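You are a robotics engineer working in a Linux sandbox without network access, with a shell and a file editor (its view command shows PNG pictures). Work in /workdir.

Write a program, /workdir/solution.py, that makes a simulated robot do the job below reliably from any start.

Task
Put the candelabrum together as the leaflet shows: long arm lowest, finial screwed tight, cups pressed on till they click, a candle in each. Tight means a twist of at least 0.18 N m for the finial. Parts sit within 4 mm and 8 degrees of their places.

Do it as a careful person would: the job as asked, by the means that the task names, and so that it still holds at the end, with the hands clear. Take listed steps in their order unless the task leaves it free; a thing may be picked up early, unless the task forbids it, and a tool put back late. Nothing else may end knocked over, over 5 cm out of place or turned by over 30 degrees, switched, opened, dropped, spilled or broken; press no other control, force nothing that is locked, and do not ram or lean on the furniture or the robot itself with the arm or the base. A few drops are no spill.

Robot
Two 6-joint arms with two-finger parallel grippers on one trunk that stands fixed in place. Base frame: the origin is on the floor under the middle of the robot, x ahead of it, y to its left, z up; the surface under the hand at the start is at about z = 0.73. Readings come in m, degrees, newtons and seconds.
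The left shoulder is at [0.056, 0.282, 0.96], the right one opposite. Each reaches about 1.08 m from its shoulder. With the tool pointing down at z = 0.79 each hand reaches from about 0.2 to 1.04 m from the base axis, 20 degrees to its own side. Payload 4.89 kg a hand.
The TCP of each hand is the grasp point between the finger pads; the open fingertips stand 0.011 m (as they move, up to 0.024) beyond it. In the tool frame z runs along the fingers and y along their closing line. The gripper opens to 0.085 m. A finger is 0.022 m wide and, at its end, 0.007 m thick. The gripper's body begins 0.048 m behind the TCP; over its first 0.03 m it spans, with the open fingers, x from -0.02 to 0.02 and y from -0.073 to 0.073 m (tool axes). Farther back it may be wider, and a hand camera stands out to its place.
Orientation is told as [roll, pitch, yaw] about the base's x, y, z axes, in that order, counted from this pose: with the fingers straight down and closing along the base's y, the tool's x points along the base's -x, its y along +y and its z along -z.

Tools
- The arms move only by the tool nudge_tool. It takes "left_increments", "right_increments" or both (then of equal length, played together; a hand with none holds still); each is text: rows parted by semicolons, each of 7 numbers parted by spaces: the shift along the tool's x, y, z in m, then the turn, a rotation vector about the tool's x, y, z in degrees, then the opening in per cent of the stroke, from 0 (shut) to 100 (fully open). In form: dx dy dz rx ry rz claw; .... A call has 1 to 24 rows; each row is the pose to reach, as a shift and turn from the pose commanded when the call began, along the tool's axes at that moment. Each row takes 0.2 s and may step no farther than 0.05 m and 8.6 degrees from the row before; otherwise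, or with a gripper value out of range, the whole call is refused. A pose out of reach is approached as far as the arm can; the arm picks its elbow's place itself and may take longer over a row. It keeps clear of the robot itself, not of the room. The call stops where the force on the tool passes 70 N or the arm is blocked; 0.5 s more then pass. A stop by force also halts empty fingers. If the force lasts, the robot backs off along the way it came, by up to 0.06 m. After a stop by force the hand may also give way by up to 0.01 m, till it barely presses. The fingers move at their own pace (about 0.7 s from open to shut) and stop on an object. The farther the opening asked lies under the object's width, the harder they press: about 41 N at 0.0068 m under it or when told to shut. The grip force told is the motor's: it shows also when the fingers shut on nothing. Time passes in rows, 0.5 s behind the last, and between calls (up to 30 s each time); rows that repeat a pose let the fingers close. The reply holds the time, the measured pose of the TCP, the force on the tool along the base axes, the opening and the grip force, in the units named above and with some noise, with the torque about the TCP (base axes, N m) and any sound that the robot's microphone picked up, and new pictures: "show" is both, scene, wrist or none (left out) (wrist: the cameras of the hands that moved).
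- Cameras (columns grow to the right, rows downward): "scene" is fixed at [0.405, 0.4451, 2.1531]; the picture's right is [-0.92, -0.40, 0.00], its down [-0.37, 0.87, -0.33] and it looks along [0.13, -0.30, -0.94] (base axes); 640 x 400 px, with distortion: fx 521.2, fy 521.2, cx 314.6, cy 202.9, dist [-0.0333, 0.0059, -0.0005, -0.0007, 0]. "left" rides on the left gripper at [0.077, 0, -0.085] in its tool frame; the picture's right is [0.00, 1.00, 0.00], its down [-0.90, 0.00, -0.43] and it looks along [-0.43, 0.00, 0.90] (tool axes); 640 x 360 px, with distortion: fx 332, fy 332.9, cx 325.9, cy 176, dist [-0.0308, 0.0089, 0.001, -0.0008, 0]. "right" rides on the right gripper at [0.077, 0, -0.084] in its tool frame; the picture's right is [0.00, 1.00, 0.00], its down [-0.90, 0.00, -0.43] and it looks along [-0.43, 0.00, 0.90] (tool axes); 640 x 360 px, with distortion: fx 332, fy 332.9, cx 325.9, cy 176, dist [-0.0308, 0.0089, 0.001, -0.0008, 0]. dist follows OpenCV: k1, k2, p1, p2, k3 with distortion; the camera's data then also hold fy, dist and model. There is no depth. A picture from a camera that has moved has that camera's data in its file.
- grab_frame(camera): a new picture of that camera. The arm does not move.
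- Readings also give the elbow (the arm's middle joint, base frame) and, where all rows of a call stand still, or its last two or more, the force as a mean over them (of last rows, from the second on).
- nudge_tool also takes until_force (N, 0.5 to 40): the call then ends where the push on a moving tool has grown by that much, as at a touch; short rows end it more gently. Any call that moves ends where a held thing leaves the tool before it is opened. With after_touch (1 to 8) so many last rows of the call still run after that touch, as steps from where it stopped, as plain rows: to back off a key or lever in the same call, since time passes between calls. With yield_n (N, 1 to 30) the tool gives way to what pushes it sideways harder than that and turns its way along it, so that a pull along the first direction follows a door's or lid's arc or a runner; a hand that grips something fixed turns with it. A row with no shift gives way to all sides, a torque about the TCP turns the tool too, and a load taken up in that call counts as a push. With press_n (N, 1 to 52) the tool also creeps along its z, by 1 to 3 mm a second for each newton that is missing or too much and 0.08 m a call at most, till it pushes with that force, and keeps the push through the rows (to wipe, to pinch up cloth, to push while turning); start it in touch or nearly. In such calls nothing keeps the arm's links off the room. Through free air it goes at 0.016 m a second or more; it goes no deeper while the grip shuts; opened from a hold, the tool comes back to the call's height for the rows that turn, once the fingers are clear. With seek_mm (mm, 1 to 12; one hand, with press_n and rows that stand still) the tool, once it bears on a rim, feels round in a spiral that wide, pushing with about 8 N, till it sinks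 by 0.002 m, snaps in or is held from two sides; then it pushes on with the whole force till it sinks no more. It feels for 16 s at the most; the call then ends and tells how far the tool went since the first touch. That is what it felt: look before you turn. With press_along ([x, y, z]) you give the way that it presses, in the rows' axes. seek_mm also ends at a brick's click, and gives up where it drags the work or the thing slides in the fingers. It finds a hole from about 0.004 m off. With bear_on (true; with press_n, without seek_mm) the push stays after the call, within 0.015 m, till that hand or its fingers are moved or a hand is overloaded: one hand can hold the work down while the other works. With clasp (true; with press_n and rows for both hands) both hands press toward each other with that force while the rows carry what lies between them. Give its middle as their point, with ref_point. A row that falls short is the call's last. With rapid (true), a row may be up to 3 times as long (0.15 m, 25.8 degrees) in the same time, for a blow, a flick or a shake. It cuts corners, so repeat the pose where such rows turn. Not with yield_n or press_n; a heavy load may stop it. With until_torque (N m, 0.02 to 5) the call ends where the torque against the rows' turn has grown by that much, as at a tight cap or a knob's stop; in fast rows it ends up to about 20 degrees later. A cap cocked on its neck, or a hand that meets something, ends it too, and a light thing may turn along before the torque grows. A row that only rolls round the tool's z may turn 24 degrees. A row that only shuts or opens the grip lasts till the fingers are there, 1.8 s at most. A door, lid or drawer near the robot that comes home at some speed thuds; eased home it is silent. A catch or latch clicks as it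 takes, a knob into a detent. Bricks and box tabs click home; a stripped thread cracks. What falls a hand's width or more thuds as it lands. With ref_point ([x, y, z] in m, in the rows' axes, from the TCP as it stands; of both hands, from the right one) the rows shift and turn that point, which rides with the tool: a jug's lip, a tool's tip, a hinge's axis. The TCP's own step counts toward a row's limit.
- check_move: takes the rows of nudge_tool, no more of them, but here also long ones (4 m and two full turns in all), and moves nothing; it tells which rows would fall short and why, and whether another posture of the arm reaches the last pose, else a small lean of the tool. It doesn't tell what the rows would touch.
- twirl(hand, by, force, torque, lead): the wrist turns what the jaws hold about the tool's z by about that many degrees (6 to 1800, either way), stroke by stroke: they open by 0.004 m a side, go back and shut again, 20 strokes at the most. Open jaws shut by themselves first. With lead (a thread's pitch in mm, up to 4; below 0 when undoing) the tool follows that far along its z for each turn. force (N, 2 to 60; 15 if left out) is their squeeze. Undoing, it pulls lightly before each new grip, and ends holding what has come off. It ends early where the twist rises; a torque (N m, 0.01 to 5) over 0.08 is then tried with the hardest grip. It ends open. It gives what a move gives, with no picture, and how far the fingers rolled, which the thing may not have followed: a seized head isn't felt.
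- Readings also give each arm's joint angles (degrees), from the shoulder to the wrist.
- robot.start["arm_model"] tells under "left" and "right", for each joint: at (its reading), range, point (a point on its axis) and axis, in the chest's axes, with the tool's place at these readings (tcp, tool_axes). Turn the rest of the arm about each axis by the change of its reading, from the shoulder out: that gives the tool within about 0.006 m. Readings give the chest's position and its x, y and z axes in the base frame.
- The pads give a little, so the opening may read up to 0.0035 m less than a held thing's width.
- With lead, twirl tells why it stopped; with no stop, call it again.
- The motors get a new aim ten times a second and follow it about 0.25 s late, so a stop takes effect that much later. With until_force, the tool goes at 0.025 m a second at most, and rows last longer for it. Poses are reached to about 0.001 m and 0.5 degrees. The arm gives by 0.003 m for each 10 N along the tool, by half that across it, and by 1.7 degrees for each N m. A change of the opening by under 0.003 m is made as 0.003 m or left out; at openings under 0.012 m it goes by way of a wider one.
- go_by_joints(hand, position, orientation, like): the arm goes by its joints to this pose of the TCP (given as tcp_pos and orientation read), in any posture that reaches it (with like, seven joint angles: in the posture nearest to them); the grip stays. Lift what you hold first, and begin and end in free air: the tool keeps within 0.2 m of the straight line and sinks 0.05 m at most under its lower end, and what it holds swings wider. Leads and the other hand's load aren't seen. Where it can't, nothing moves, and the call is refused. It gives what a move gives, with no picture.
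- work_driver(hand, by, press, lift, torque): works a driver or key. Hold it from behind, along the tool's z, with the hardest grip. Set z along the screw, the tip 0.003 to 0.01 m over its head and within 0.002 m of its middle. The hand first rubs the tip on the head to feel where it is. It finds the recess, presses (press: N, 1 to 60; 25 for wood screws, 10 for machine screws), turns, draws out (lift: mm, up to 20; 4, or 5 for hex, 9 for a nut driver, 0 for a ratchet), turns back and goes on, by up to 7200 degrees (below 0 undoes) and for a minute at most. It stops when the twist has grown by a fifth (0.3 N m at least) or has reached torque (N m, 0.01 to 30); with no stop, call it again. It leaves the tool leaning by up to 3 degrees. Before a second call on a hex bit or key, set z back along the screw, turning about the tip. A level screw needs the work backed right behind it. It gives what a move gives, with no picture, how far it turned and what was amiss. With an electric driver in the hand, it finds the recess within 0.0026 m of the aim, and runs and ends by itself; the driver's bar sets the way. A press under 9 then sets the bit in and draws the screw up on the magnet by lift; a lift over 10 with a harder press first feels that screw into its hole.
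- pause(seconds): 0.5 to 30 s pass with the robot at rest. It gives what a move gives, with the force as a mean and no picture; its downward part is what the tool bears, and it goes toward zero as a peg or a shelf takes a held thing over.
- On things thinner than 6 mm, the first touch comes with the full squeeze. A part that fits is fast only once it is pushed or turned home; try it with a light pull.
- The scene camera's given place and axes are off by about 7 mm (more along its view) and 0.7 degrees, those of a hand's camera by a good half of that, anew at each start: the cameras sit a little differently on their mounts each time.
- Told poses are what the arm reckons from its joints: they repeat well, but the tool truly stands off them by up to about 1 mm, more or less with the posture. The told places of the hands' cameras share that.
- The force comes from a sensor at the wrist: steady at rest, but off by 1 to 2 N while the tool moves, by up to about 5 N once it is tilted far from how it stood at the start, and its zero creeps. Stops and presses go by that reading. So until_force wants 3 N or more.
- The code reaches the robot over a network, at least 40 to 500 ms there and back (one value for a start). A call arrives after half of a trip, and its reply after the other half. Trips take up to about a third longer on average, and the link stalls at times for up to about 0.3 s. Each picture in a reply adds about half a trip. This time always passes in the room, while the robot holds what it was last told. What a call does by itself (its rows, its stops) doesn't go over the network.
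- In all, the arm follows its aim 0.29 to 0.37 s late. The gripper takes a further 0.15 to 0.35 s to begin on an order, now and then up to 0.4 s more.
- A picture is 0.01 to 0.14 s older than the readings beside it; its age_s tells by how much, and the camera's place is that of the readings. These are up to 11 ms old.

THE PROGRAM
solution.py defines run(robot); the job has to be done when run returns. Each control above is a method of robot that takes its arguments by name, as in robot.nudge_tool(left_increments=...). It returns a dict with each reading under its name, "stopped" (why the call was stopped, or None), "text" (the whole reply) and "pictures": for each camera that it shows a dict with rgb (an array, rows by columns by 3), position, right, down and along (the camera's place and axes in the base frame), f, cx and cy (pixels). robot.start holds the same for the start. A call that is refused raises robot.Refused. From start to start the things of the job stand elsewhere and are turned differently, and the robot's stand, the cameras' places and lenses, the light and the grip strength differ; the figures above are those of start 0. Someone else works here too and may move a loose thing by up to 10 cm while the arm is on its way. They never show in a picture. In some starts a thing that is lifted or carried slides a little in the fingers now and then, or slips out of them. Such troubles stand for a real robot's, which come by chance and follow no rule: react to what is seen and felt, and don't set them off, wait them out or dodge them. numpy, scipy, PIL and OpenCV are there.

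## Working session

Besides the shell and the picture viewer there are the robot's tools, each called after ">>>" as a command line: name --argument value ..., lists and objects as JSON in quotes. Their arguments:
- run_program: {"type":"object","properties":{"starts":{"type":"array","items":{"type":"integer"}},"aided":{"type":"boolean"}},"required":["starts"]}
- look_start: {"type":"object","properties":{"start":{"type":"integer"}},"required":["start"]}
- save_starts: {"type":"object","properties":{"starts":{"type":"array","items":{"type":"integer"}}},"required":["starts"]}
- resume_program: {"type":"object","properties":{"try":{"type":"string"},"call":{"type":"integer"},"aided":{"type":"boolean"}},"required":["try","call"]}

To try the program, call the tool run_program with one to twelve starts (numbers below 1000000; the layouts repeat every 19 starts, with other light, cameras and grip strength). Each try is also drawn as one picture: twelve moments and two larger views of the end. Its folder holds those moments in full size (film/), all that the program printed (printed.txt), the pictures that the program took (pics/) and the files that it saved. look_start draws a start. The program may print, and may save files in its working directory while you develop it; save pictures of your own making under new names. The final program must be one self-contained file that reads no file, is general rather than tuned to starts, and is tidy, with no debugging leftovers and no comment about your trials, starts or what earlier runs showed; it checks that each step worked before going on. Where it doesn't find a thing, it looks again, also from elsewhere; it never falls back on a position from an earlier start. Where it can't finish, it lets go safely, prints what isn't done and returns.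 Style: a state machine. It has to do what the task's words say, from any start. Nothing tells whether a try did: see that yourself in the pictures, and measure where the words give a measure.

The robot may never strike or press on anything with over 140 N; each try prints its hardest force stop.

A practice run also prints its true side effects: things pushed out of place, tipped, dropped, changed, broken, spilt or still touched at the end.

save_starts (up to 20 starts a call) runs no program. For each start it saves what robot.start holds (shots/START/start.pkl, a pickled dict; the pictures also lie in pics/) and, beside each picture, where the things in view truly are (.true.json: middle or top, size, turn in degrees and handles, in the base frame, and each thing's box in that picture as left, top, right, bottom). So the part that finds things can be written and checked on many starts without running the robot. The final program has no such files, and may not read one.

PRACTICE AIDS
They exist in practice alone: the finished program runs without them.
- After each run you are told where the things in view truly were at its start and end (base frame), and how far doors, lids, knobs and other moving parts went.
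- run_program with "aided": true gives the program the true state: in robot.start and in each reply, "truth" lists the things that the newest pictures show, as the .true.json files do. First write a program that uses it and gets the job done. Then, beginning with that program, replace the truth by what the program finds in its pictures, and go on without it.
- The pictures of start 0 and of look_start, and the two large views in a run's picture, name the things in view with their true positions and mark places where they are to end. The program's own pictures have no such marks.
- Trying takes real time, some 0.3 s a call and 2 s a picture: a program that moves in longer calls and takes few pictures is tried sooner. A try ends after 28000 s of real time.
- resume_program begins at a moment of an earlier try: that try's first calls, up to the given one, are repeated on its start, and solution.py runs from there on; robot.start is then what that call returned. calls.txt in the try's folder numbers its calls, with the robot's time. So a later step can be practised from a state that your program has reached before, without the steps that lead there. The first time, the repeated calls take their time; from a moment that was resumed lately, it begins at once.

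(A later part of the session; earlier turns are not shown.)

>>> run_program --starts '[200,201,202,203,204,205,206,207,208,209,210,211]' --aided true

```text
start 200: the program ran to its end; ended at 3398 s after 1637 calls; force stops 0; side effects: none; picture: runs/019_start200/film.png
truly, at the start (base frame, m): candelabrum foot middle [0.541, -0.075, 0.785], turned -138.0 degrees; long arm middle [0.663, 0.156, 0.761], turned 65.0 degrees; short arm middle [0.543, 0.168, 0.766], turned 60.0 degrees; drip pan middle [0.487, 0.326, 0.751], turned -100.0 degrees; dinner candle middle [0.485, -0.42, 0.788], turned -90.0 degrees; drip pan middle [0.476, 0.261, 0.751], turned -100.0 degrees; dinner candle middle [0.542, -0.42, 0.788], turned -90.0 degrees; drip pan middle [0.464, 0.196, 0.751], turned -100.0 degrees; dinner candle middle [0.599, -0.42, 0.788], turned -90.0 degrees; drip pan middle [0.453, 0.131, 0.751], turned -100.0 degrees; dinner candle middle [0.656, -0.42, 0.788], turned -90.0 degrees; finial middle [0.468, -0.279, 0.751], turned 1.0 degrees; candle cup middle [0.46, -0.339, 0.752], turned -15.0 degrees; candle cup middle [0.584, -0.251, 0.752], turned 31.0 degrees; candle cup middle [0.729, -0.229, 0.744], turned 152.0 degrees; candle cup middle [0.789, -0.359, 0.745], turned 15.0 degrees
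truly, at the end (base frame, m): candelabrum foot middle [0.541, -0.075, 0.785], turned -139.0 degrees; long arm middle [0.541, -0.075, 0.823], turned -48.0 degrees; short arm middle [0.541, -0.076, 0.842], turned 41.0 degrees; drip pan middle [0.591, -0.031, 0.861], turned -179.0 degrees; dinner candle middle [0.485, -0.42, 0.788], turned -90.0 degrees; drip pan middle [0.471, 0.003, 0.837], turned -163.0 degrees; dinner candle middle [0.542, -0.42, 0.788], turned -90.0 degrees; drip pan middle [0.489, -0.12, 0.861], turned -127.0 degrees; dinner candle middle [0.599, -0.42, 0.788], turned -90.0 degrees; drip pan middle [0.61, -0.154, 0.837], turned -129.0 degrees; dinner candle middle [0.656, -0.42, 0.788], turned -90.0 degrees; finial middle [0.541, -0.075, 0.848], turned -112.0 degrees; candle cup middle [0.471, 0.003, 0.854], turned -135.0 degrees; candle cup middle [0.49, -0.12, 0.879], turned 112.0 degrees; candle cup middle [0.611, -0.154, 0.854], turned -141.0 degrees; candle cup middle [0.592, -0.031, 0.879], turned 108.0 degrees
Trouble in the step 'press cups home': a cup did not click home.
Trouble in the step 'press cups home': a cup did not click home.
Trouble in the step 'press cups home': a cup did not click home.
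Trouble in the step 'press cups home': a cup did not click home.
Not done: 2 x cup not made fast; 4 x candle not put on.

start 201: the program ran to its end; ended at 989 s after 497 calls; force stops 0; side effects: none; picture: runs/019_start201/film.png
truly, at the start (base frame, m): candelabrum foot middle [0.806, 0.001, 0.785], turned 110.0 degrees; long arm middle [0.797, 0.258, 0.761], turned -84.0 degrees; short arm middle [0.699, 0.311, 0.766], turned -97.0 degrees; drip pan middle [0.661, 0.41, 0.751], turned -104.0 degrees; dinner candle middle [0.625, -0.339, 0.788], turned -97.0 degrees; drip pan middle [0.645, 0.346, 0.751], turned -104.0 degrees; dinner candle middle [0.682, -0.345, 0.788], turned -97.0 degrees; drip pan middle [0.629, 0.282, 0.751], turned -104.0 degrees; dinner candle middle [0.738, -0.351, 0.788], turned -97.0 degrees; drip pan middle [0.613, 0.218, 0.751], turned -104.0 degrees; dinner candle middle [0.795, -0.358, 0.788], turned -97.0 degrees; finial middle [0.66, -0.215, 0.751], turned -101.0 degrees; candle cup middle [0.768, -0.137, 0.744], turned 31.0 degrees; candle cup middle [0.667, -0.164, 0.752], turned 42.0 degrees; candle cup middle [0.895, -0.283, 0.744], turned 166.0 degrees; candle cup middle [0.883, -0.147, 0.744], turned -165.0 degrees
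truly, at the end (base frame, m): candelabrum foot middle [0.806, 0.001, 0.785], turned 110.0 degrees; long arm middle [0.797, 0.258, 0.761], turned -84.0 degrees; short arm middle [0.699, 0.311, 0.766], turned -97.0 degrees; drip pan middle [0.661, 0.41, 0.751], turned -104.0 degrees; dinner candle middle [0.625, -0.339, 0.788], turned -97.0 degrees; drip pan middle [0.645, 0.346, 0.751], turned -104.0 degrees; dinner candle middle [0.682, -0.345, 0.788], turned -97.0 degrees; drip pan middle [0.629, 0.282, 0.751], turned -104.0 degrees; dinner candle middle [0.738, -0.351, 0.788], turned -97.0 degrees; drip pan middle [0.613, 0.218, 0.751], turned -104.0 degrees; dinner candle middle [0.795, -0.358, 0.788], turned -97.0 degrees; finial middle [0.66, -0.215, 0.751], turned -101.0 degrees; candle cup middle [0.768, -0.137, 0.744], turned 31.0 degrees; candle cup middle [0.667, -0.164, 0.752], turned 42.0 degrees; candle cup middle [0.895, -0.283, 0.744], turned 166.0 degrees; candle cup middle [0.883, -0.147, 0.744], turned -165.0 degrees
Trouble in the step 'look over the whole table': the foot is not in sight.
Trouble in the step 'look over the whole table': the pictures of the foot do not agree.
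Trouble in the step 'look over the whole table': the foot is not in sight.
Trouble in the step 'look over the whole table': the foot is not in sight.
Trouble in the step 'look over the whole table': the pictures of the foot do not agree.
Trouble in the step 'look over the whole table': the foot is not in sight.
Trouble in the step 'look over the whole table': the foot is not in sight.
Not done: 1 x long arm not put on; 1 x short arm not put on; 1 x finial not put on; 4 x drip pan not put on; 4 x cup not put on; 4 x candle not put on.

start 202: the program ran to its end; ended at 2767 s after 1321 calls; force stops 0; side effects: none; picture: runs/019_start202/film.png
truly, at the start (base frame, m): candelabrum foot middle [0.731, -0.057, 0.785], turned 117.0 degrees; long arm middle [0.777, 0.205, 0.761], turned 79.0 degrees; short arm middle [0.688, 0.363, 0.766], turned -93.0 degrees; drip pan middle [0.597, 0.345, 0.751], turned -88.0 degrees; dinner candle middle [0.585, -0.37, 0.788], turned -90.0 degrees; drip pan middle [0.6, 0.279, 0.751], turned -88.0 degrees; dinner candle middle [0.642, -0.37, 0.788], turned -90.0 degrees; drip pan middle [0.602, 0.213, 0.751], turned -88.0 degrees; dinner candle middle [0.699, -0.37, 0.788], turned -90.0 degrees; drip pan middle [0.604, 0.147, 0.751], turned -88.0 degrees; dinner candle middle [0.756, -0.37, 0.788], turned -90.0 degrees; finial middle [0.695, -0.201, 0.751], turned 20.0 degrees; candle cup middle [0.567, -0.233, 0.752], turned 14.0 degrees; candle cup middle [0.662, -0.254, 0.752], turned 76.0 degrees; candle cup middle [0.83, -0.24, 0.744], turned -148.0 degrees; candle cup middle [0.818, -0.338, 0.745], turned -64.0 degrees
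truly, at the end (base frame, m): candelabrum foot middle [0.722, -0.054, 0.785], turned 111.0 degrees; long arm middle [0.722, -0.055, 0.823], turned -69.0 degrees; short arm middle [0.722, -0.055, 0.842], turned -158.0 degrees; drip pan middle [0.66, -0.079, 0.861], turned -155.0 degrees; dinner candle middle [0.785, -0.03, 0.926], turned -52.0 degrees; drip pan middle [0.684, 0.043, 0.837], turned -66.0 degrees; dinner candle middle [0.76, -0.152, 0.902], turned -72.0 degrees; drip pan middle [0.761, -0.152, 0.837], turned -129.0 degrees; dinner candle middle [0.683, 0.043, 0.902], turned -77.0 degrees; drip pan middle [0.786, -0.03, 0.861], turned -65.0 degrees; dinner candle middle [0.659, -0.08, 0.926], turned -70.0 degrees; finial middle [0.722, -0.054, 0.848], turned -158.0 degrees; candle cup middle [0.76, -0.152, 0.854], turned 91.0 degrees; candle cup middle [0.786, -0.03, 0.878], turned 91.0 degrees; candle cup middle [0.684, 0.043, 0.854], turned 135.0 degrees; candle cup middle [0.659, -0.08, 0.878], turned 53.0 degrees
The candelabrum is together.

start 203: the program ran to its end; ended at 1605 s after 848 calls; force stops 0; side effects: none; picture: runs/019_start203/film.png
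truly, at the start (base frame, m): candelabrum foot middle [0.709, -0.129, 0.785], turned 122.0 degrees; long arm middle [0.703, 0.07, 0.761], turned 40.0 degrees; short arm middle [0.627, 0.236, 0.766], turned -91.0 degrees; drip pan middle [0.523, 0.283, 0.751], turned -84.0 degrees; dinner candle middle [0.535, -0.42, 0.788], turned -90.0 degrees; drip pan middle [0.53, 0.217, 0.751], turned -84.0 degrees; dinner candle middle [0.592, -0.42, 0.788], turned -90.0 degrees; drip pan middle [0.537, 0.152, 0.751], turned -84.0 degrees; dinner candle middle [0.649, -0.42, 0.788], turned -90.0 degrees; drip pan middle [0.543, 0.086, 0.751], turned -84.0 degrees; dinner candle middle [0.706, -0.42, 0.788], turned -90.0 degrees; finial middle [0.639, -0.275, 0.751], turned -57.0 degrees; candle cup middle [0.54, -0.327, 0.752], turned -121.0 degrees; candle cup middle [0.513, -0.241, 0.752], turned 163.0 degrees; candle cup middle [0.672, -0.347, 0.752], turned 9.0 degrees; candle cup middle [0.784, -0.37, 0.744], turned 122.0 degrees
truly, at the end (base frame, m): candelabrum foot middle [0.709, -0.129, 0.785], turned 122.0 degrees; long arm middle [0.709, -0.129, 0.823], turned -58.0 degrees; short arm middle [0.709, -0.129, 0.842], turned -148.0 degrees; drip pan middle [0.653, -0.039, 0.837], turned -72.0 degrees; dinner candle middle [0.535, -0.42, 0.788], turned -90.0 degrees; drip pan middle [0.651, -0.165, 0.861], turned -94.0 degrees; dinner candle middle [0.592, -0.42, 0.788], turned -90.0 degrees; drip pan middle [0.764, -0.218, 0.837], turned -138.0 degrees; dinner candle middle [0.649, -0.42, 0.788], turned -90.0 degrees; drip pan middle [0.766, -0.093, 0.861], turned -127.0 degrees; dinner candle middle [0.706, -0.42, 0.788], turned -90.0 degrees; finial middle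 [0.709, -0.129, 0.848], turned -85.0 degrees; candle cup middle [0.766, -0.092, 0.879], turned -134.0 degrees; candle cup middle [0.765, -0.218, 0.855], turned 155.0 degrees; candle cup middle [0.672, -0.347, 0.752], turned 9.0 degrees; candle cup middle [0.784, -0.37, 0.744], turned 122.0 degrees
Trouble in the step 'decide on the next step': no drip pan can be got at.
Trouble in the step 'bring it over its goal': the cup cannot be put there as it now lies in the fingers.
Trouble in the step 'free the hands after a trouble': there is no place to put the cup down.
Trouble in the step 'free the hands after a trouble': there is no place to put the cup down.
Trouble in the step 'free the hands after a trouble': there is no place to put the cup down.
Trouble in the step 'free the hands after a trouble': there is no place to put the cup down.
Not done: 2 x cup not made fast; 2 x cup not put on; 4 x candle not put on.

start 204: the program did not end by itself; ended at 175 s after 139 calls; force stops 0; side effects: none; picture: runs/019_start204/film.png
truly, at the start (base frame, m): candelabrum foot middle [0.768, -0.108, 0.785], turned -118.0 degrees; long arm middle [0.92, 0.119, 0.757], turned -75.0 degrees; short arm middle [0.785, 0.239, 0.766], turned 89.0 degrees; drip pan middle [0.698, 0.284, 0.751], turned -90.0 degrees; dinner candle middle [0.678, -0.431, 0.788], turned -90.0 degrees; drip pan middle [0.698, 0.218, 0.751], turned -90.0 degrees; dinner candle middle [0.735, -0.431, 0.788], turned -90.0 degrees; drip pan middle [0.698, 0.152, 0.751], turned -90.0 degrees; dinner candle middle [0.792, -0.431, 0.788], turned -90.0 degrees; drip pan middle [0.698, 0.086, 0.751], turned -90.0 degrees; dinner candle middle [0.849, -0.431, 0.788], turned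 -90.0 degrees; finial middle [0.657, -0.293, 0.751], turned 102.0 degrees; candle cup middle [0.658, -0.384, 0.752], turned 17.0 degrees; candle cup middle [0.767, -0.34, 0.752], turned -127.0 degrees; candle cup middle [0.916, -0.231, 0.744], turned 3.0 degrees; candle cup middle [0.962, -0.322, 0.744], turned -64.0 degrees
truly, at the end (base frame, m): candelabrum foot middle [0.768, -0.108, 0.785], turned -118.0 degrees; long arm middle [0.92, 0.119, 0.757], turned -75.0 degrees; short arm middle [0.785, 0.239, 0.766], turned 89.0 degrees; drip pan middle [0.698, 0.284, 0.751], turned -90.0 degrees; drip pan middle [0.698, 0.218, 0.751], turned -90.0 degrees; drip pan middle [0.698, 0.152, 0.751], turned -90.0 degrees; drip pan middle [0.698, 0.086, 0.751], turned -90.0 degrees; dinner candle middle [0.849, -0.431, 0.788], turned -90.0 degrees; finial middle [0.657, -0.293, 0.751], turned 102.0 degrees; candle cup middle [0.658, -0.384, 0.752], turned 17.0 degrees; candle cup middle [0.767, -0.34, 0.752], turned -127.0 degrees; candle cup middle [0.962, -0.322, 0.744], turned -64.0 degrees; red parts board middle [0.763, -0.356, 0.746], turned -90.0 degrees; red parts board middle [0.783, 0.185, 0.741], turned -90.0 degrees; leaflet middle [1.109, -0.024, 0.863], turned -89.0 degrees

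start 205: the program ran to its end; ended at 1697 s after 817 calls; force stops 0; side effects: none; picture: runs/019_start205/film.png
truly, at the start (base frame, m): candelabrum foot middle [0.576, 0.047, 0.785], turned -158.0 degrees; long arm middle [0.691, 0.328, 0.761], turned 112.0 degrees; short arm middle [0.578, 0.334, 0.766], turned -79.0 degrees; drip pan middle [0.476, 0.415, 0.751], turned -79.0 degrees; dinner candle middle [0.485, -0.27, 0.788], turned -90.0 degrees; drip pan middle [0.488, 0.35, 0.751], turned -79.0 degrees; dinner candle middle [0.542, -0.27, 0.788], turned -90.0 degrees; drip pan middle [0.501, 0.285, 0.751], turned -79.0 degrees; dinner candle middle [0.599, -0.27, 0.788], turned -90.0 degrees; drip pan middle [0.514, 0.221, 0.751], turned -79.0 degrees; dinner candle middle [0.656, -0.27, 0.788], turned -90.0 degrees; finial middle [0.504, -0.103, 0.751], turned -29.0 degrees; candle cup middle [0.479, -0.172, 0.752], turned 147.0 degrees; candle cup middle [0.441, -0.307, 0.744], turned 8.0 degrees; candle cup middle [0.742, -0.081, 0.744], turned 133.0 degrees; candle cup middle [0.685, -0.226, 0.752], turned -9.0 degrees
truly, at the end (base frame, m): candelabrum foot middle [0.576, 0.047, 0.785], turned -158.0 degrees; long arm middle [0.576, 0.047, 0.823], turned 112.0 degrees; short arm middle [0.576, 0.047, 0.842], turned 22.0 degrees; drip pan middle [0.639, 0.072, 0.861], turned -164.0 degrees; dinner candle middle [0.485, -0.27, 0.788], turned -90.0 degrees; drip pan middle [0.615, -0.051, 0.837], turned -166.0 degrees; dinner candle middle [0.542, -0.27, 0.788], turned -90.0 degrees; drip pan middle [0.501, 0.285, 0.751], turned -79.0 degrees; dinner candle middle [0.599, -0.27, 0.788], turned -90.0 degrees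; drip pan middle [0.514, 0.221, 0.751], turned -79.0 degrees; dinner candle middle [0.656, -0.27, 0.788], turned -90.0 degrees; finial middle [0.576, 0.047, 0.848], turned -134.0 degrees; candle cup middle [0.479, -0.172, 0.752], turned 147.0 degrees; candle cup middle [0.441, -0.307, 0.744], turned 8.0 degrees; candle cup middle [0.742, -0.081, 0.744], turned 133.0 degrees; candle cup middle [0.685, -0.226, 0.752], turned -9.0 degrees
Trouble in the step 'decide on the next step': no drip pan can be got at.
Trouble in the step 'decide on the next step': no drip pan can be got at.
Trouble in the step 'decide on the next step': no drip pan can be got at.
Trouble in the step 'decide on the next step': no drip pan can be got at.
Not done: 2 x drip pan not put on; 4 x cup not put on; 4 x candle not put on.

start 206: the program ran to its end; ended at 790 s after 433 calls; force stops 0; side effects: none; picture: runs/019_start206/film.png
truly, at the start (base frame, m): candelabrum foot middle [0.775, 0.071, 0.785], turned 42.0 degrees; long arm middle [0.802, 0.344, 0.761], turned -88.0 degrees; short arm middle [0.732, 0.375, 0.766], turned -73.0 degrees; drip pan middle [0.638, 0.436, 0.751], turned -88.0 degrees; dinner candle middle [0.635, -0.27, 0.788], turned -90.0 degrees; drip pan middle [0.641, 0.37, 0.751], turned -88.0 degrees; dinner candle middle [0.692, -0.27, 0.788], turned -90.0 degrees; drip pan middle [0.644, 0.304, 0.751], turned -88.0 degrees; dinner candle middle [0.749, -0.27, 0.788], turned -90.0 degrees; drip pan middle [0.646, 0.238, 0.751], turned -88.0 degrees; dinner candle middle [0.806, -0.27, 0.788], turned -90.0 degrees; finial middle [0.564, -0.248, 0.74], turned -119.0 degrees; candle cup middle [0.635, -0.135, 0.752], turned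 -19.0 degrees; candle cup middle [0.692, -0.2, 0.756], turned 0.0 degrees; candle cup middle [0.791, -0.178, 0.752], turned 67.0 degrees; candle cup middle [0.885, -0.081, 0.744], turned 17.0 degrees
truly, at the end (base frame, m): candelabrum foot middle [0.775, 0.071, 0.785], turned 42.0 degrees; long arm middle [0.775, 0.07, 0.823], turned 132.0 degrees; short arm middle [0.775, 0.07, 0.842], turned 42.0 degrees; drip pan middle [0.638, 0.436, 0.751], turned -88.0 degrees; dinner candle middle [0.635, -0.27, 0.788], turned -90.0 degrees; drip pan middle [0.641, 0.37, 0.751], turned -88.0 degrees; dinner candle middle [0.692, -0.27, 0.788], turned -90.0 degrees; drip pan middle [0.644, 0.304, 0.751], turned -88.0 degrees; dinner candle middle [0.749, -0.27, 0.788], turned -90.0 degrees; drip pan middle [0.646, 0.238, 0.751], turned -88.0 degrees; dinner candle middle [0.806, -0.27, 0.788], turned -90.0 degrees; finial middle [0.564, -0.248, 0.74], turned -119.0 degrees; candle cup middle [0.635, -0.135, 0.752], turned -19.0 degrees; candle cup middle [0.692, -0.2, 0.756], turned 0.0 degrees; candle cup middle [0.791, -0.178, 0.752], turned 67.0 degrees; candle cup middle [0.885, -0.081, 0.744], turned 17.0 degrees
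Trouble in the step 'look over the whole table': the foot cannot be seen from enough sides.
Trouble in the step 'look over the whole table': the pictures of the foot do not agree.
Trouble in the step 'bring it over its goal': the finial cannot be put there as it now lies in the fingers.
Trouble in the step 'free the hands after a trouble': there is no place to put the finial down.
Trouble in the step 'free the hands after a trouble': there is no place to put the finial down.
Trouble in the step 'free the hands after a trouble': there is no place to put the finial down.
Trouble in the step 'free the hands after a trouble': there is no place to put the finial down.
Not done: 1 x finial not put on; 4 x drip pan not put on; 4 x cup not put on; 4 x candle not put on.

start 207: the program ran to its end; ended at 2935 s after 1620 calls; force stops 0; side effects: none; picture: runs/019_start207/film.png
truly, at the start (base frame, m): candelabrum foot middle [0.601, -0.103, 0.785], turned 55.0 degrees; long arm middle [0.771, 0.111, 0.753], turned -99.0 degrees; short arm middle [0.71, 0.291, 0.765], turned -5.0 degrees; drip pan middle [0.494, 0.313, 0.751], turned -88.0 degrees; dinner candle middle [0.535, -0.42, 0.788], turned -90.0 degrees; drip pan middle [0.496, 0.247, 0.751], turned -88.0 degrees; dinner candle middle [0.592, -0.42, 0.788], turned -90.0 degrees; drip pan middle [0.497, 0.181, 0.751], turned -88.0 degrees; dinner candle middle [0.649, -0.42, 0.788], turned -90.0 degrees; drip pan middle [0.499, 0.115, 0.751], turned -88.0 degrees; dinner candle middle [0.706, -0.42, 0.788], turned -90.0 degrees; finial middle [0.454, -0.378, 0.74], turned 165.0 degrees; candle cup middle [0.524, -0.245, 0.752], turned -2.0 degrees; candle cup middle [0.592,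 -0.35, 0.756], turned 0.0 degrees; candle cup middle [0.649, -0.35, 0.756], turned 0.0 degrees; candle cup middle [0.796, -0.253, 0.744], turned 5.0 degrees
truly, at the end (base frame, m): candelabrum foot middle [0.601, -0.103, 0.785], turned 54.0 degrees; long arm middle [0.601, -0.102, 0.823], turned -126.0 degrees; short arm middle [0.601, -0.102, 0.842], turned -36.0 degrees; drip pan middle [0.538, -0.186, 0.837], turned -159.0 degrees; dinner candle middle [0.663, -0.018, 0.902], turned -50.0 degrees; drip pan middle [0.545, -0.062, 0.861], turned -74.0 degrees; dinner candle middle [0.655, -0.142, 0.926], turned -64.0 degrees; drip pan middle [0.655, -0.142, 0.861], turned -74.0 degrees; dinner candle middle [0.545, -0.062, 0.926], turned -50.0 degrees; drip pan middle [0.663, -0.018, 0.837], turned -65.0 degrees; dinner candle middle [0.539, -0.186, 0.902], turned -65.0 degrees; finial middle [0.601, -0.103, 0.848], turned 85.0 degrees; candle cup middle [0.538, -0.187, 0.854], turned -139.0 degrees; candle cup middle [0.656, -0.142, 0.878], turned 83.0 degrees; candle cup middle [0.663, -0.018, 0.854], turned -30.0 degrees; candle cup middle [0.546, -0.062, 0.878], turned 103.0 degrees
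Trouble in the step 'press cups home': a cup did not click home.
Trouble in the step 'press cups home': a cup did not click home.
The candelabrum is together.

start 208: the program ran to its end; ended at 2859 s after 1598 calls; force stops 0; side effects: none; picture: runs/019_start208/film.png
truly, at the start (base frame, m): candelabrum foot middle [0.689, -0.104, 0.785], turned 38.0 degrees; long arm middle [0.69, 0.172, 0.761], turned -105.0 degrees; short arm middle [0.61, 0.117, 0.766], turned -95.0 degrees; drip pan middle [0.561, 0.308, 0.751], turned -105.0 degrees; dinner candle middle [0.535, -0.42, 0.788], turned -90.0 degrees; drip pan middle [0.544, 0.244, 0.751], turned -105.0 degrees; dinner candle middle [0.592, -0.42, 0.788], turned -90.0 degrees; drip pan middle [0.527, 0.18, 0.751], turned -105.0 degrees; dinner candle middle [0.649, -0.42, 0.788], turned -90.0 degrees; drip pan middle [0.511, 0.117, 0.751], turned -105.0 degrees; dinner candle middle [0.706, -0.42, 0.788], turned -90.0 degrees; finial middle [0.607, -0.254, 0.751], turned -83.0 degrees; candle cup middle [0.511, -0.324, 0.752], turned -32.0 degrees; candle cup middle [0.578, -0.188, 0.745], turned -126.0 degrees; candle cup middle [0.781, -0.266, 0.744], turned 15.0 degrees; candle cup middle [0.785, -0.343, 0.744], turned -7.0 degrees
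truly, at the end (base frame, m): candelabrum foot middle [0.689, -0.104, 0.785], turned 38.0 degrees; long arm middle [0.689, -0.104, 0.823], turned 128.0 degrees; short arm middle [0.689, -0.105, 0.842], turned -142.0 degrees; drip pan middle [0.743, -0.062, 0.861], turned -160.0 degrees; dinner candle middle [0.755, -0.187, 0.902], turned -69.0 degrees; drip pan middle [0.625, -0.022, 0.837], turned -152.0 degrees; dinner candle middle [0.743, -0.063, 0.926], turned -55.0 degrees; drip pan middle [0.635, -0.146, 0.861], turned -142.0 degrees; dinner candle middle [0.636, -0.146, 0.926], turned -65.0 degrees; drip pan middle [0.753, -0.187, 0.837], turned -143.0 degrees; dinner candle middle [0.624, -0.022, 0.902], turned -52.0 degrees; finial middle [0.689, -0.104, 0.848], turned -81.0 degrees; candle cup middle [0.635, -0.146, 0.878], turned 43.0 degrees; candle cup middle [0.625, -0.022, 0.854], turned -31.0 degrees; candle cup middle [0.743, -0.063, 0.878], turned 127.0 degrees; candle cup middle [0.754, -0.187, 0.854], turned -140.0 degrees
Trouble in the step 'decide on the next step': no drip pan can be got at.
Trouble in the step 'take it and lift it': the fingers shut to 0 mm, which is not the cup's width.
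Trouble in the step 'take it and lift it': the cup slipped out of the right hand.
The candelabrum is together.

start 209: the simulator could not run this start; take another

start 210: the program ran to its end; ended at 2182 s after 1210 calls; force stops 0; side effects: none; picture: runs/019_start210/film.png
truly, at the start (base frame, m): candelabrum foot middle [0.571, -0.087, 0.785], turned -16.0 degrees; long arm middle [0.658, 0.134, 0.761], turned -75.0 degrees; short arm middle [0.558, 0.383, 0.765], turned 95.0 degrees; drip pan middle [0.476, 0.331, 0.751], turned -88.0 degrees; dinner candle middle [0.475, -0.385, 0.788], turned -87.0 degrees; drip pan middle [0.478, 0.265, 0.751], turned -88.0 degrees; dinner candle middle [0.532, -0.382, 0.788], turned -87.0 degrees; drip pan middle [0.481, 0.2, 0.751], turned -88.0 degrees; dinner candle middle [0.589, -0.378, 0.788], turned -87.0 degrees; drip pan middle [0.484, 0.134, 0.751], turned -88.0 degrees; dinner candle middle [0.646, -0.375, 0.788], turned -87.0 degrees; finial middle [0.489, -0.222, 0.751], turned -137.0 degrees; candle cup middle [0.451, -0.296, 0.752], turned -24.0 degrees; candle cup middle [0.503, -0.272, 0.752], turned -86.0 degrees; candle cup middle [0.625, -0.289, 0.752], turned 76.0 degrees; candle cup middle [0.752, -0.276, 0.744], turned 106.0 degrees
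truly, at the end (base frame, m): candelabrum foot middle [0.57, -0.088, 0.785], turned -17.0 degrees; long arm middle [0.57, -0.088, 0.823], turned -108.0 degrees; short arm middle [0.57, -0.088, 0.842], turned -18.0 degrees; drip pan middle [0.505, -0.067, 0.861], turned -149.0 degrees; dinner candle middle [0.475, -0.385, 0.788], turned -87.0 degrees; drip pan middle [0.537, -0.188, 0.837], turned -138.0 degrees; dinner candle middle [0.532, -0.382, 0.788], turned -87.0 degrees; drip pan middle [0.601, 0.012, 0.837], turned -74.0 degrees; dinner candle middle [0.589, -0.378, 0.788], turned -87.0 degrees; drip pan middle [0.634, -0.109, 0.861], turned -77.0 degrees; dinner candle middle [0.646, -0.375, 0.788], turned -87.0 degrees; finial middle [0.57, -0.088, 0.848], turned 77.0 degrees; candle cup middle [0.479, -0.62, 0.748], turned -150.0 degrees; candle cup middle [0.602, 0.012, 0.855], turned -109.0 degrees; candle cup middle [0.538, -0.188, 0.855], turned 94.0 degrees; candle cup middle [0.635, -0.109, 0.879], turned 84.0 degrees
Trouble in the step 'decide on the next step': no cup is in sight.
Trouble in the step 'decide on the next step': no cup is in sight.
Trouble in the step 'decide on the next step': no cup is in sight.
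Trouble in the step 'decide on the next step': no cup is in sight.
Not done: 3 x cup not made fast; 1 x cup not put on; 4 x candle not put on.

start 211: the program ran to its end; ended at 2293 s after 1107 calls; force stops 0; side effects: none; picture: runs/019_start211/film.png
truly, at the start (base frame, m): candelabrum foot middle [0.599, -0.046, 0.785], turned -173.0 degrees; long arm middle [0.726, 0.18, 0.761], turned 91.0 degrees; short arm middle [0.632, 0.212, 0.766], turned -78.0 degrees; drip pan middle [0.519, 0.308, 0.751], turned -85.0 degrees; dinner candle middle [0.535, -0.42, 0.788], turned -90.0 degrees; drip pan middle [0.525, 0.242, 0.751], turned -85.0 degrees; dinner candle middle [0.592, -0.42, 0.788], turned -90.0 degrees; drip pan middle [0.532, 0.177, 0.751], turned -85.0 degrees; dinner candle middle [0.649, -0.42, 0.788], turned -90.0 degrees; drip pan middle [0.538, 0.111, 0.751], turned -85.0 degrees; dinner candle middle [0.706, -0.42, 0.788], turned -90.0 degrees; finial middle [0.502, -0.282, 0.751], turned -8.0 degrees; candle cup middle [0.447, -0.196, 0.745], turned 141.0 degrees; candle cup middle [0.552, -0.296, 0.752], turned -127.0 degrees; candle cup middle [0.679, -0.201, 0.744], turned 74.0 degrees; candle cup middle [0.736, -0.378, 0.752], turned 141.0 degrees
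truly, at the end (base frame, m): candelabrum foot middle [0.599, -0.046, 0.785], turned -173.0 degrees; long arm middle [0.599, -0.046, 0.823], turned 97.0 degrees; short arm middle [0.599, -0.046, 0.842], turned -173.0 degrees; drip pan middle [0.586, 0.058, 0.837], turned -160.0 degrees; dinner candle middle [0.535, -0.42, 0.788], turned -90.0 degrees; drip pan middle [0.525, 0.242, 0.751], turned -85.0 degrees; dinner candle middle [0.592, -0.42, 0.788], turned -90.0 degrees; drip pan middle [0.611, -0.151, 0.837], turned -120.0 degrees; dinner candle middle [0.649, -0.42, 0.788], turned -90.0 degrees; drip pan middle [0.667, -0.039, 0.861], turned -153.0 degrees; dinner candle middle [0.706, -0.42, 0.788], turned -90.0 degrees; finial middle [0.599, -0.046, 0.848], turned -106.0 degrees; candle cup middle [0.447, -0.196, 0.745], turned 141.0 degrees; candle cup middle [0.56, -0.539, 0.748], turned 180.0 degrees; candle cup middle [0.679, -0.201, 0.744], turned 74.0 degrees; candle cup middle [0.736, -0.378, 0.752], turned 141.0 degrees
Trouble in the step 'decide on the next step': no drip pan can be got at.
Trouble in the step 'decide on the next step': no drip pan can be got at.
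Trouble in the step 'decide on the next step': no drip pan can be got at.
Trouble in the step 'decide on the next step': no drip pan can be got at.
Trouble in the step 'decide on the next step': no drip pan can be got at.
Trouble in the step 'decide on the next step': no drip pan can be got at.
Not done: 1 x drip pan not put on; 4 x cup not put on; 4 x candle not put on.
```

```bash
cd /workdir && du -sh runs/019_* | head -3; df -h . | tail -1; cat runs/019_start204/printed.txt | tail -5; cat runs/019_start204/log.txt | cut -c1-200; tail -3 runs/019_start204/calls.txt; echo; for s in 200 202 203 205 206 207 208 210 211; do echo == $s; grep -h -E "twist held|twirl|TROUBLE|thud|since the first" runs/019_start$s/log.txt | grep -v "rolled: 720" | cut -c1-170 | uniq | head -12; done
```

```text
179M	runs/019_start200
85M	runs/019_start201
128M	runs/019_start202
/dev/vda        252G  3.2G   78G   4% /
SURVEY #0 t=0 cpu=0
137 171.2 s pause
138 171.2 s grab_frame
139 174.6 s nudge_tool

== 200
   >> #434 twirl ['fingers rolled: 1.0', 'strokes: 2', 'stopped: the twist at the wrist rose to the torque asked for']
   twist held 0.30 13 calls
!! TROUBLE #1197 v180 PRESS a cup did not click home
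!! TROUBLE #1343 v205 PRESS a cup did not click home
!! TROUBLE #1485 v228 PRESS a cup did not click home
!! TROUBLE #1632 v253 PRESS a cup did not click home
== 202
   >> #334 twirl ['fingers rolled: 705.0', 'strokes: 7', 'stopped: the twist at the wrist rose to the torque asked for']
   twist held 0.32 7 calls
   >> #879 nudge_tool ['the right tool went since the first touch: [-0.0014, 0.0058, -0.0001]']
   >> #1139 nudge_tool ['the right tool went since the first touch: [-0.0019, -0.0014, -0.0019]']
   >> #1241 nudge_tool ['the right tool went since the first touch: [-0.0041, -0.0012, -0.0075]', 'stopped in row 3 (right hand): it sank and bears again, or is held from
== 203
   >> #354 twirl ['fingers rolled: 0.0', 'strokes: 2', 'stopped: the twist at the wrist rose to the torque asked for']
   twist held 0.31 9 calls
!! TROUBLE #516 v91 CHOOSE no drip pan can be got at
!! TROUBLE #842 v150 CARRY the cup cannot be put there as it now lies in the fingers
!! TROUBLE #842 v150 RECOVER there is no place to put the cup down
== 205
   >> #364 twirl ['fingers rolled: 10.0', 'strokes: 2', 'stopped: the twist at the wrist rose to the torque asked for']
   twist held 0.29 18 calls
!! TROUBLE #496 v90 CHOOSE no drip pan can be got at
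!! TROUBLE #602 v118 CHOOSE no drip pan can be got at
!! TROUBLE #705 v144 CHOOSE no drip pan can be got at
!! TROUBLE #812 v172 CHOOSE no drip pan can be got at
== 206
!! TROUBLE #62 v18 SURVEY the foot cannot be seen from enough sides
!! TROUBLE #159 v45 SURVEY the pictures of the foot do not agree
!! TROUBLE #427 v102 CARRY the finial cannot be put there as it now lies in the fingers
!! TROUBLE #427 v102 RECOVER there is no place to put the finial down
== 207
   >> #400 twirl ['fingers rolled: 0.0', 'strokes: 2', 'stopped: the twist at the wrist rose to the torque asked for']
   twist held 0.35 10 calls
!! TROUBLE #1005 v150 PRESS a cup did not click home
!! TROUBLE #1207 v176 PRESS a cup did not click home
== 208
   >> #332 twirl ['fingers rolled: 710.0', 'strokes: 7', 'stopped: the twist at the wrist rose to the torque asked for']
   twist held 0.35 7 calls
!! TROUBLE #496 v89 CHOOSE no drip pan can be got at
!! TROUBLE #653 v122 GRASP the fingers shut to 0 mm, which is not the cup's width
!! TROUBLE #1042 v188 GRASP the cup slipped out of the right hand
   >> #1549 nudge_tool ['the right tool went since the first touch: [-0.0006, -0.0013, -0.0022]']
== 210
   >> #192 nudge_tool ['the right tool went since the first touch: [-0.0015, -0.001, -0.0006]']
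   >> #354 twirl ['fingers rolled: 0.0', 'strokes: 2', 'stopped: the twist at the wrist rose to the torque asked for']
   twist held 0.32 15 calls
!! TROUBLE #922 v151 CHOOSE no cup is in sight
!! TROUBLE #1018 v177 CHOOSE no cup is in sight
!! TROUBLE #1109 v201 CHOOSE no cup is in sight
!! TROUBLE #1205 v227 CHOOSE no cup is in sight
== 211
   >> #429 twirl ['fingers rolled: 0.0', 'strokes: 2', 'stopped: the twist at the wrist rose to the torque asked for']
   twist held 0.29 13 calls
!! TROUBLE #521 v100 CHOOSE no drip pan can be got at
!! TROUBLE #668 v135 CHOOSE no drip pan can be got at
!! TROUBLE #809 v166 CHOOSE no drip pan can be got at
!! TROUBLE #908 v192 CHOOSE no drip pan can be got at
!! TROUBLE #1007 v218 CHOOSE no drip pan can be got at
!! TROUBLE #1102 v242 CHOOSE no drip pan can be got at
```

```bash
cd /workdir && dmesg 2>/dev/null | tail -3; free -m | head -2; for s in 200 207 202; do echo == $s; awk '/^PRESS/{c++} c>=1' runs/019_start$s/log.txt | grep -E "PRESS|press|heard|TROUB|touch" | cut -c1-120 | head -$([ $s = 200 ] && echo 62 || echo 44); done
```

```text
               total        used        free      shared  buff/cache   available
Mem:            3984         353        3198          13         667        3631
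== 200
PRESS #1066 t=2323 cpu=177
     press left z 876.9 aim 875.7 [-2.3, 1.34, 1.53]
     press right z 877.6 aim 876.3 [-1.78, 0.24, 5.03]
     press left z 876.9 aim 874.2 [-2.82, 1.89, 6.27]
     press right z 877.5 aim 874.8 [-2.36, -0.02, 7.53]
     press left z 876.9 aim 872.7 [-3.19, 2.3, 8.76]
     press right z 877.5 aim 873.3 [-2.75, -0.23, 9.75]
     press left z 876.8 aim 871.2 [-3.91, 3.01, 12.9]
     press right z 877.4 aim 871.8 [-3.59, -0.7, 14.06]
     press left z 876.8 aim 869.7 [-4.15, 3.37, 15.58]
     press right z 877.4 aim 870.3 [-3.97, -0.96, 16.33]
     press left z 876.7 aim 868.2 [-4.5, 3.68, 17.88]
     press right z 877.3 aim 868.8 [-5.03, -1.41, 20.7]
     press left z 876.5 aim 866.7 [-4.78, 4.19, 21.94]
     press right z 877.3 aim 867.3 [-3.36, 0.21, 22.31]
     press left z 876.3 aim 865.2 [-5.15, 4.4, 23.88]
     press right z 877.1 aim 865.8 [-4.14, 0.02, 26.26]
     press left z 875.8 aim 863.7 [-5.22, 4.56, 25.65]
     press right z 876.5 aim 864.3 [-4.49, 0.0, 27.8]
     press left z 875.2 aim 862.2 [-5.23, 4.71, 27.47]
     press right z 875.8 aim 862.8 [-4.78, -0.23, 29.16]
   >> #1122 nudge_tool ['heard: snap']
     press left z 873.5 aim 860.7 [-5.78, 4.45, 28.27]
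   >> #1123 nudge_tool ['heard: snap']
     press right z 874.6 aim 861.3 [-6.61, -0.89, 31.47]
PRESS #1137 t=2457 cpu=178
     press right z 901.7 aim 900.3 [-1.1, 0.22, 2.59]
     press right z 901.6 aim 898.8 [-1.65, -0.1, 7.39]
     press right z 901.6 aim 897.3 [-2.18, -0.39, 9.7]
     press right z 901.5 aim 895.8 [-3.12, -0.86, 13.82]
     press right z 901.4 aim 894.3 [-3.73, -1.45, 16.15]
     press right z 901.4 aim 892.8 [-4.07, -1.75, 18.28]
     press right z 901.3 aim 891.3 [-3.46, -0.72, 22.09]
     press right z 901.2 aim 889.8 [-4.21, -1.34, 24.2]
     press right z 900.8 aim 888.3 [-3.79, -0.79, 27.33]
     press right z 899.7 aim 886.8 [-3.71, -0.61, 28.59]
     press right z 898.8 aim 885.3 [-3.58, -0.17, 29.86]
     press right z 897.6 aim 883.8 [-3.53, 0.02, 31.01]
     press right z 897.0 aim 882.3 [-3.47, -0.21, 32.27]
     press right z 891.8 aim 880.8 [-2.82, 0.08, 24.85]
!! TROUBLE #1197 v180 PRESS a cup did not click home
PRESS #1285 t=2729 cpu=198
     press right z 970.5 aim 971.3 [-1.55, 0.74, 0.23]
     press right z 902.5 aim 900.3 [-1.36, -0.14, 4.58]
     press right z 902.5 aim 898.8 [-1.77, -0.3, 6.86]
     press right z 902.5 aim 897.3 [-2.44, -0.6, 9.2]
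     press right z 902.4 aim 895.8 [-2.53, -0.92, 13.18]
     press right z 902.4 aim 894.3 [-3.84, -2.05, 15.68]
     press right z 902.3 aim 892.8 [-2.91, -0.62, 19.15]
     press right z 902.2 aim 891.3 [-4.15, -1.56, 21.65]
     press right z 902.0 aim 889.8 [-4.01, -0.96, 25.08]
     press right z 901.2 aim 888.3 [-3.91, -0.72, 26.7]
     press right z 900.6 aim 886.8 [-2.32, -1.97, 27.85]
     press right z 899.2 aim 885.3 [-3.47, -0.23, 29.14]
     press right z 898.4 aim 883.8 [-3.51, 0.02, 30.11]
     press right z 898.0 aim 882.3 [-2.65, -0.95, 31.3]
     press right z 895.4 aim 880.8 [-3.03, 0.01, 30.46]
!! TROUBLE #1343 v205 PRESS a cup did not click home
PRESS #1426 t=2997 cpu=219
     press right z 971.8 aim 971.4 [-1.42, 0.64, 0.04]
     press right z 901.9 aim 900.2 [-1.02, 0.04, 3.02]
     press right z 901.8 aim 898.7 [-1.68, -0.37, 7.39]
== 207
PRESS #896 t=1742 cpu=133
     press left z 876.8 aim 875.1 [0.45, -0.49, 1.78]
     press right z 877.9 aim 875.9 [0.24, -0.37, 3.72]
     press left z 876.7 aim 873.6 [0.08, -0.28, 5.85]
     press right z 877.9 aim 874.4 [-0.24, -0.62, 8.54]
     press left z 876.7 aim 872.1 [0.02, -0.16, 7.64]
     press right z 877.9 aim 872.9 [-0.82, -0.98, 11.01]
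     press left z 876.7 aim 870.6 [-0.21, -0.26, 11.55]
     press right z 877.8 aim 871.4 [-1.75, -1.4, 15.59]
     press left z 876.7 aim 869.1 [-0.78, 0.17, 13.42]
     press right z 877.8 aim 869.9 [-2.23, -1.73, 18.16]
     press left z 876.6 aim 867.6 [0.7, -1.25, 16.71]
     press right z 877.7 aim 868.4 [-3.25, -1.93, 22.71]
     press left z 876.6 aim 866.1 [-1.17, 0.45, 18.94]
     press right z 877.7 aim 866.9 [-3.71, -2.15, 25.18]
     press left z 876.1 aim 864.6 [0.02, -0.88, 21.58]
     press right z 877.3 aim 865.4 [-4.53, -2.34, 29.07]
     press left z 874.5 aim 863.1 [0.17, -0.87, 21.51]
     press right z 876.5 aim 863.9 [-4.54, -2.35, 30.22]
     press left z 874.2 aim 861.6 [-0.41, -0.53, 23.64]
     press right z 876.4 aim 862.4 [-1.75, -2.63, 31.04]
     press left z 874.1 aim 860.1 [-1.04, -0.1, 26.11]
     press right z 871.3 aim 860.9 [0.42, -1.4, 24.04]
     press left z 874.1 aim 858.6 [-1.96, 0.37, 28.66]
     press left z 874.0 aim 857.1 [-2.79, 0.91, 32.43]
     press left z 873.8 aim 855.6 [-3.16, 1.14, 34.41]
   >> #959 nudge_tool ['heard: snap']
     press left z 864.6 aim 854.1 [-1.53, -1.1, 25.03]
!! TROUBLE #1005 v150 PRESS a cup did not click home
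PRESS #1098 t=2065 cpu=150
     press left z 874.4 aim 873.7 [0.67, -0.37, 1.57]
     press right z 877.3 aim 876.0 [0.68, -0.12, 3.33]
     press left z 874.4 aim 872.2 [0.17, -0.01, 5.54]
     press right z 877.2 aim 874.5 [0.21, -0.27, 8.14]
     press left z 874.4 aim 870.7 [-0.1, 0.17, 7.58]
     press right z 877.2 aim 873.0 [-0.46, -0.58, 10.71]
     press left z 874.4 aim 869.2 [-0.73, 0.62, 11.39]
     press right z 877.1 aim 871.5 [-1.35, -1.0, 15.2]
     press left z 874.4 aim 867.7 [-0.89, 0.79, 13.31]
     press right z 877.1 aim 870.0 [-1.84, -1.2, 17.76]
     press left z 874.4 aim 866.2 [-1.5, 1.27, 16.89]
     press right z 877.1 aim 868.5 [-2.75, -1.58, 22.24]
     press left z 874.4 aim 864.7 [-1.65, 1.41, 19.0]
     press right z 877.1 aim 867.0 [-3.35, -1.87, 24.87]
== 202
PRESS #967 t=2097 cpu=163
     press left z 877.7 aim 875.8 [-0.52, 2.59, 3.43]
     press right z 877.5 aim 876.1 [-0.6, -0.02, 2.31]
     press left z 877.6 aim 874.3 [-0.69, 2.64, 5.55]
     press right z 877.4 aim 874.6 [-0.92, -0.18, 6.28]
     press left z 877.6 aim 872.8 [-1.56, 3.25, 9.21]
     press right z 877.4 aim 873.1 [-0.96, -0.26, 8.08]
     press left z 877.6 aim 871.3 [-2.04, 3.4, 11.39]
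     press right z 877.3 aim 871.6 [-1.66, -0.63, 11.52]
     press left z 877.5 aim 869.8 [-2.6, 3.78, 14.98]
     press right z 877.3 aim 870.1 [-2.15, -0.78, 13.52]
     press left z 877.5 aim 868.3 [-2.95, 3.97, 16.96]
     press right z 877.2 aim 868.6 [-2.56, -0.9, 15.49]
     press left z 877.5 aim 866.8 [-3.45, 4.22, 19.11]
     press right z 877.2 aim 867.1 [-3.39, -1.14, 19.07]
     press left z 877.2 aim 865.3 [-3.66, 4.41, 22.3]
   >> #1014 nudge_tool ['heard: snap']
     press right z 876.5 aim 865.6 [-3.74, -1.37, 19.98]
   >> #1015 nudge_tool ['heard: snap']
     press left z 876.0 aim 863.8 [-4.08, 5.02, 22.74]
     press right z 876.5 aim 864.1 [-3.95, -1.1, 22.56]
PRESS #1030 t=2220 cpu=164
     press right z 902.1 aim 900.8 [-0.36, 0.3, 2.35]
     press right z 902.0 aim 899.3 [-0.77, 0.17, 6.21]
     press right z 902.0 aim 897.8 [-1.09, 0.08, 8.01]
     press right z 901.9 aim 896.3 [-1.79, -0.12, 11.46]
     press right z 901.9 aim 894.8 [-2.23, -0.54, 13.36]
     press right z 901.8 aim 893.3 [-2.92, -0.93, 16.71]
     press right z 901.8 aim 891.8 [-3.29, -1.12, 18.55]
     press right z 901.7 aim 890.3 [-2.23, -0.74, 21.43]
     press right z 901.7 aim 888.8 [-2.85, -1.16, 23.5]
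     press right z 901.6 aim 887.3 [-2.47, -1.08, 25.21]
     press right z 901.0 aim 885.8 [-2.15, -0.99, 27.66]
     press right z 900.2 aim 884.3 [-2.01, -0.91, 28.89]
     press right z 899.5 aim 882.8 [-1.77, -0.56, 29.56]
     press right z 898.8 aim 881.3 [-2.23, -0.78, 30.27]
   >> #1062 nudge_tool ['heard: snap']
     press right z 897.5 aim 879.8 [-2.28, -0.43, 31.59]
PRESS #1068 t=2293 cpu=164
     press right z 902.7 aim 900.7 [-1.43, -0.5, 3.9]
     press right z 902.6 aim 899.2 [-0.23, -0.01, 5.63]
     press right z 902.6 aim 897.7 [-2.11, -0.83, 9.89]
     press right z 902.5 aim 896.2 [-0.97, -0.33, 11.78]
     press right z 902.5 aim 894.7 [-1.43, -0.54, 15.5]
```

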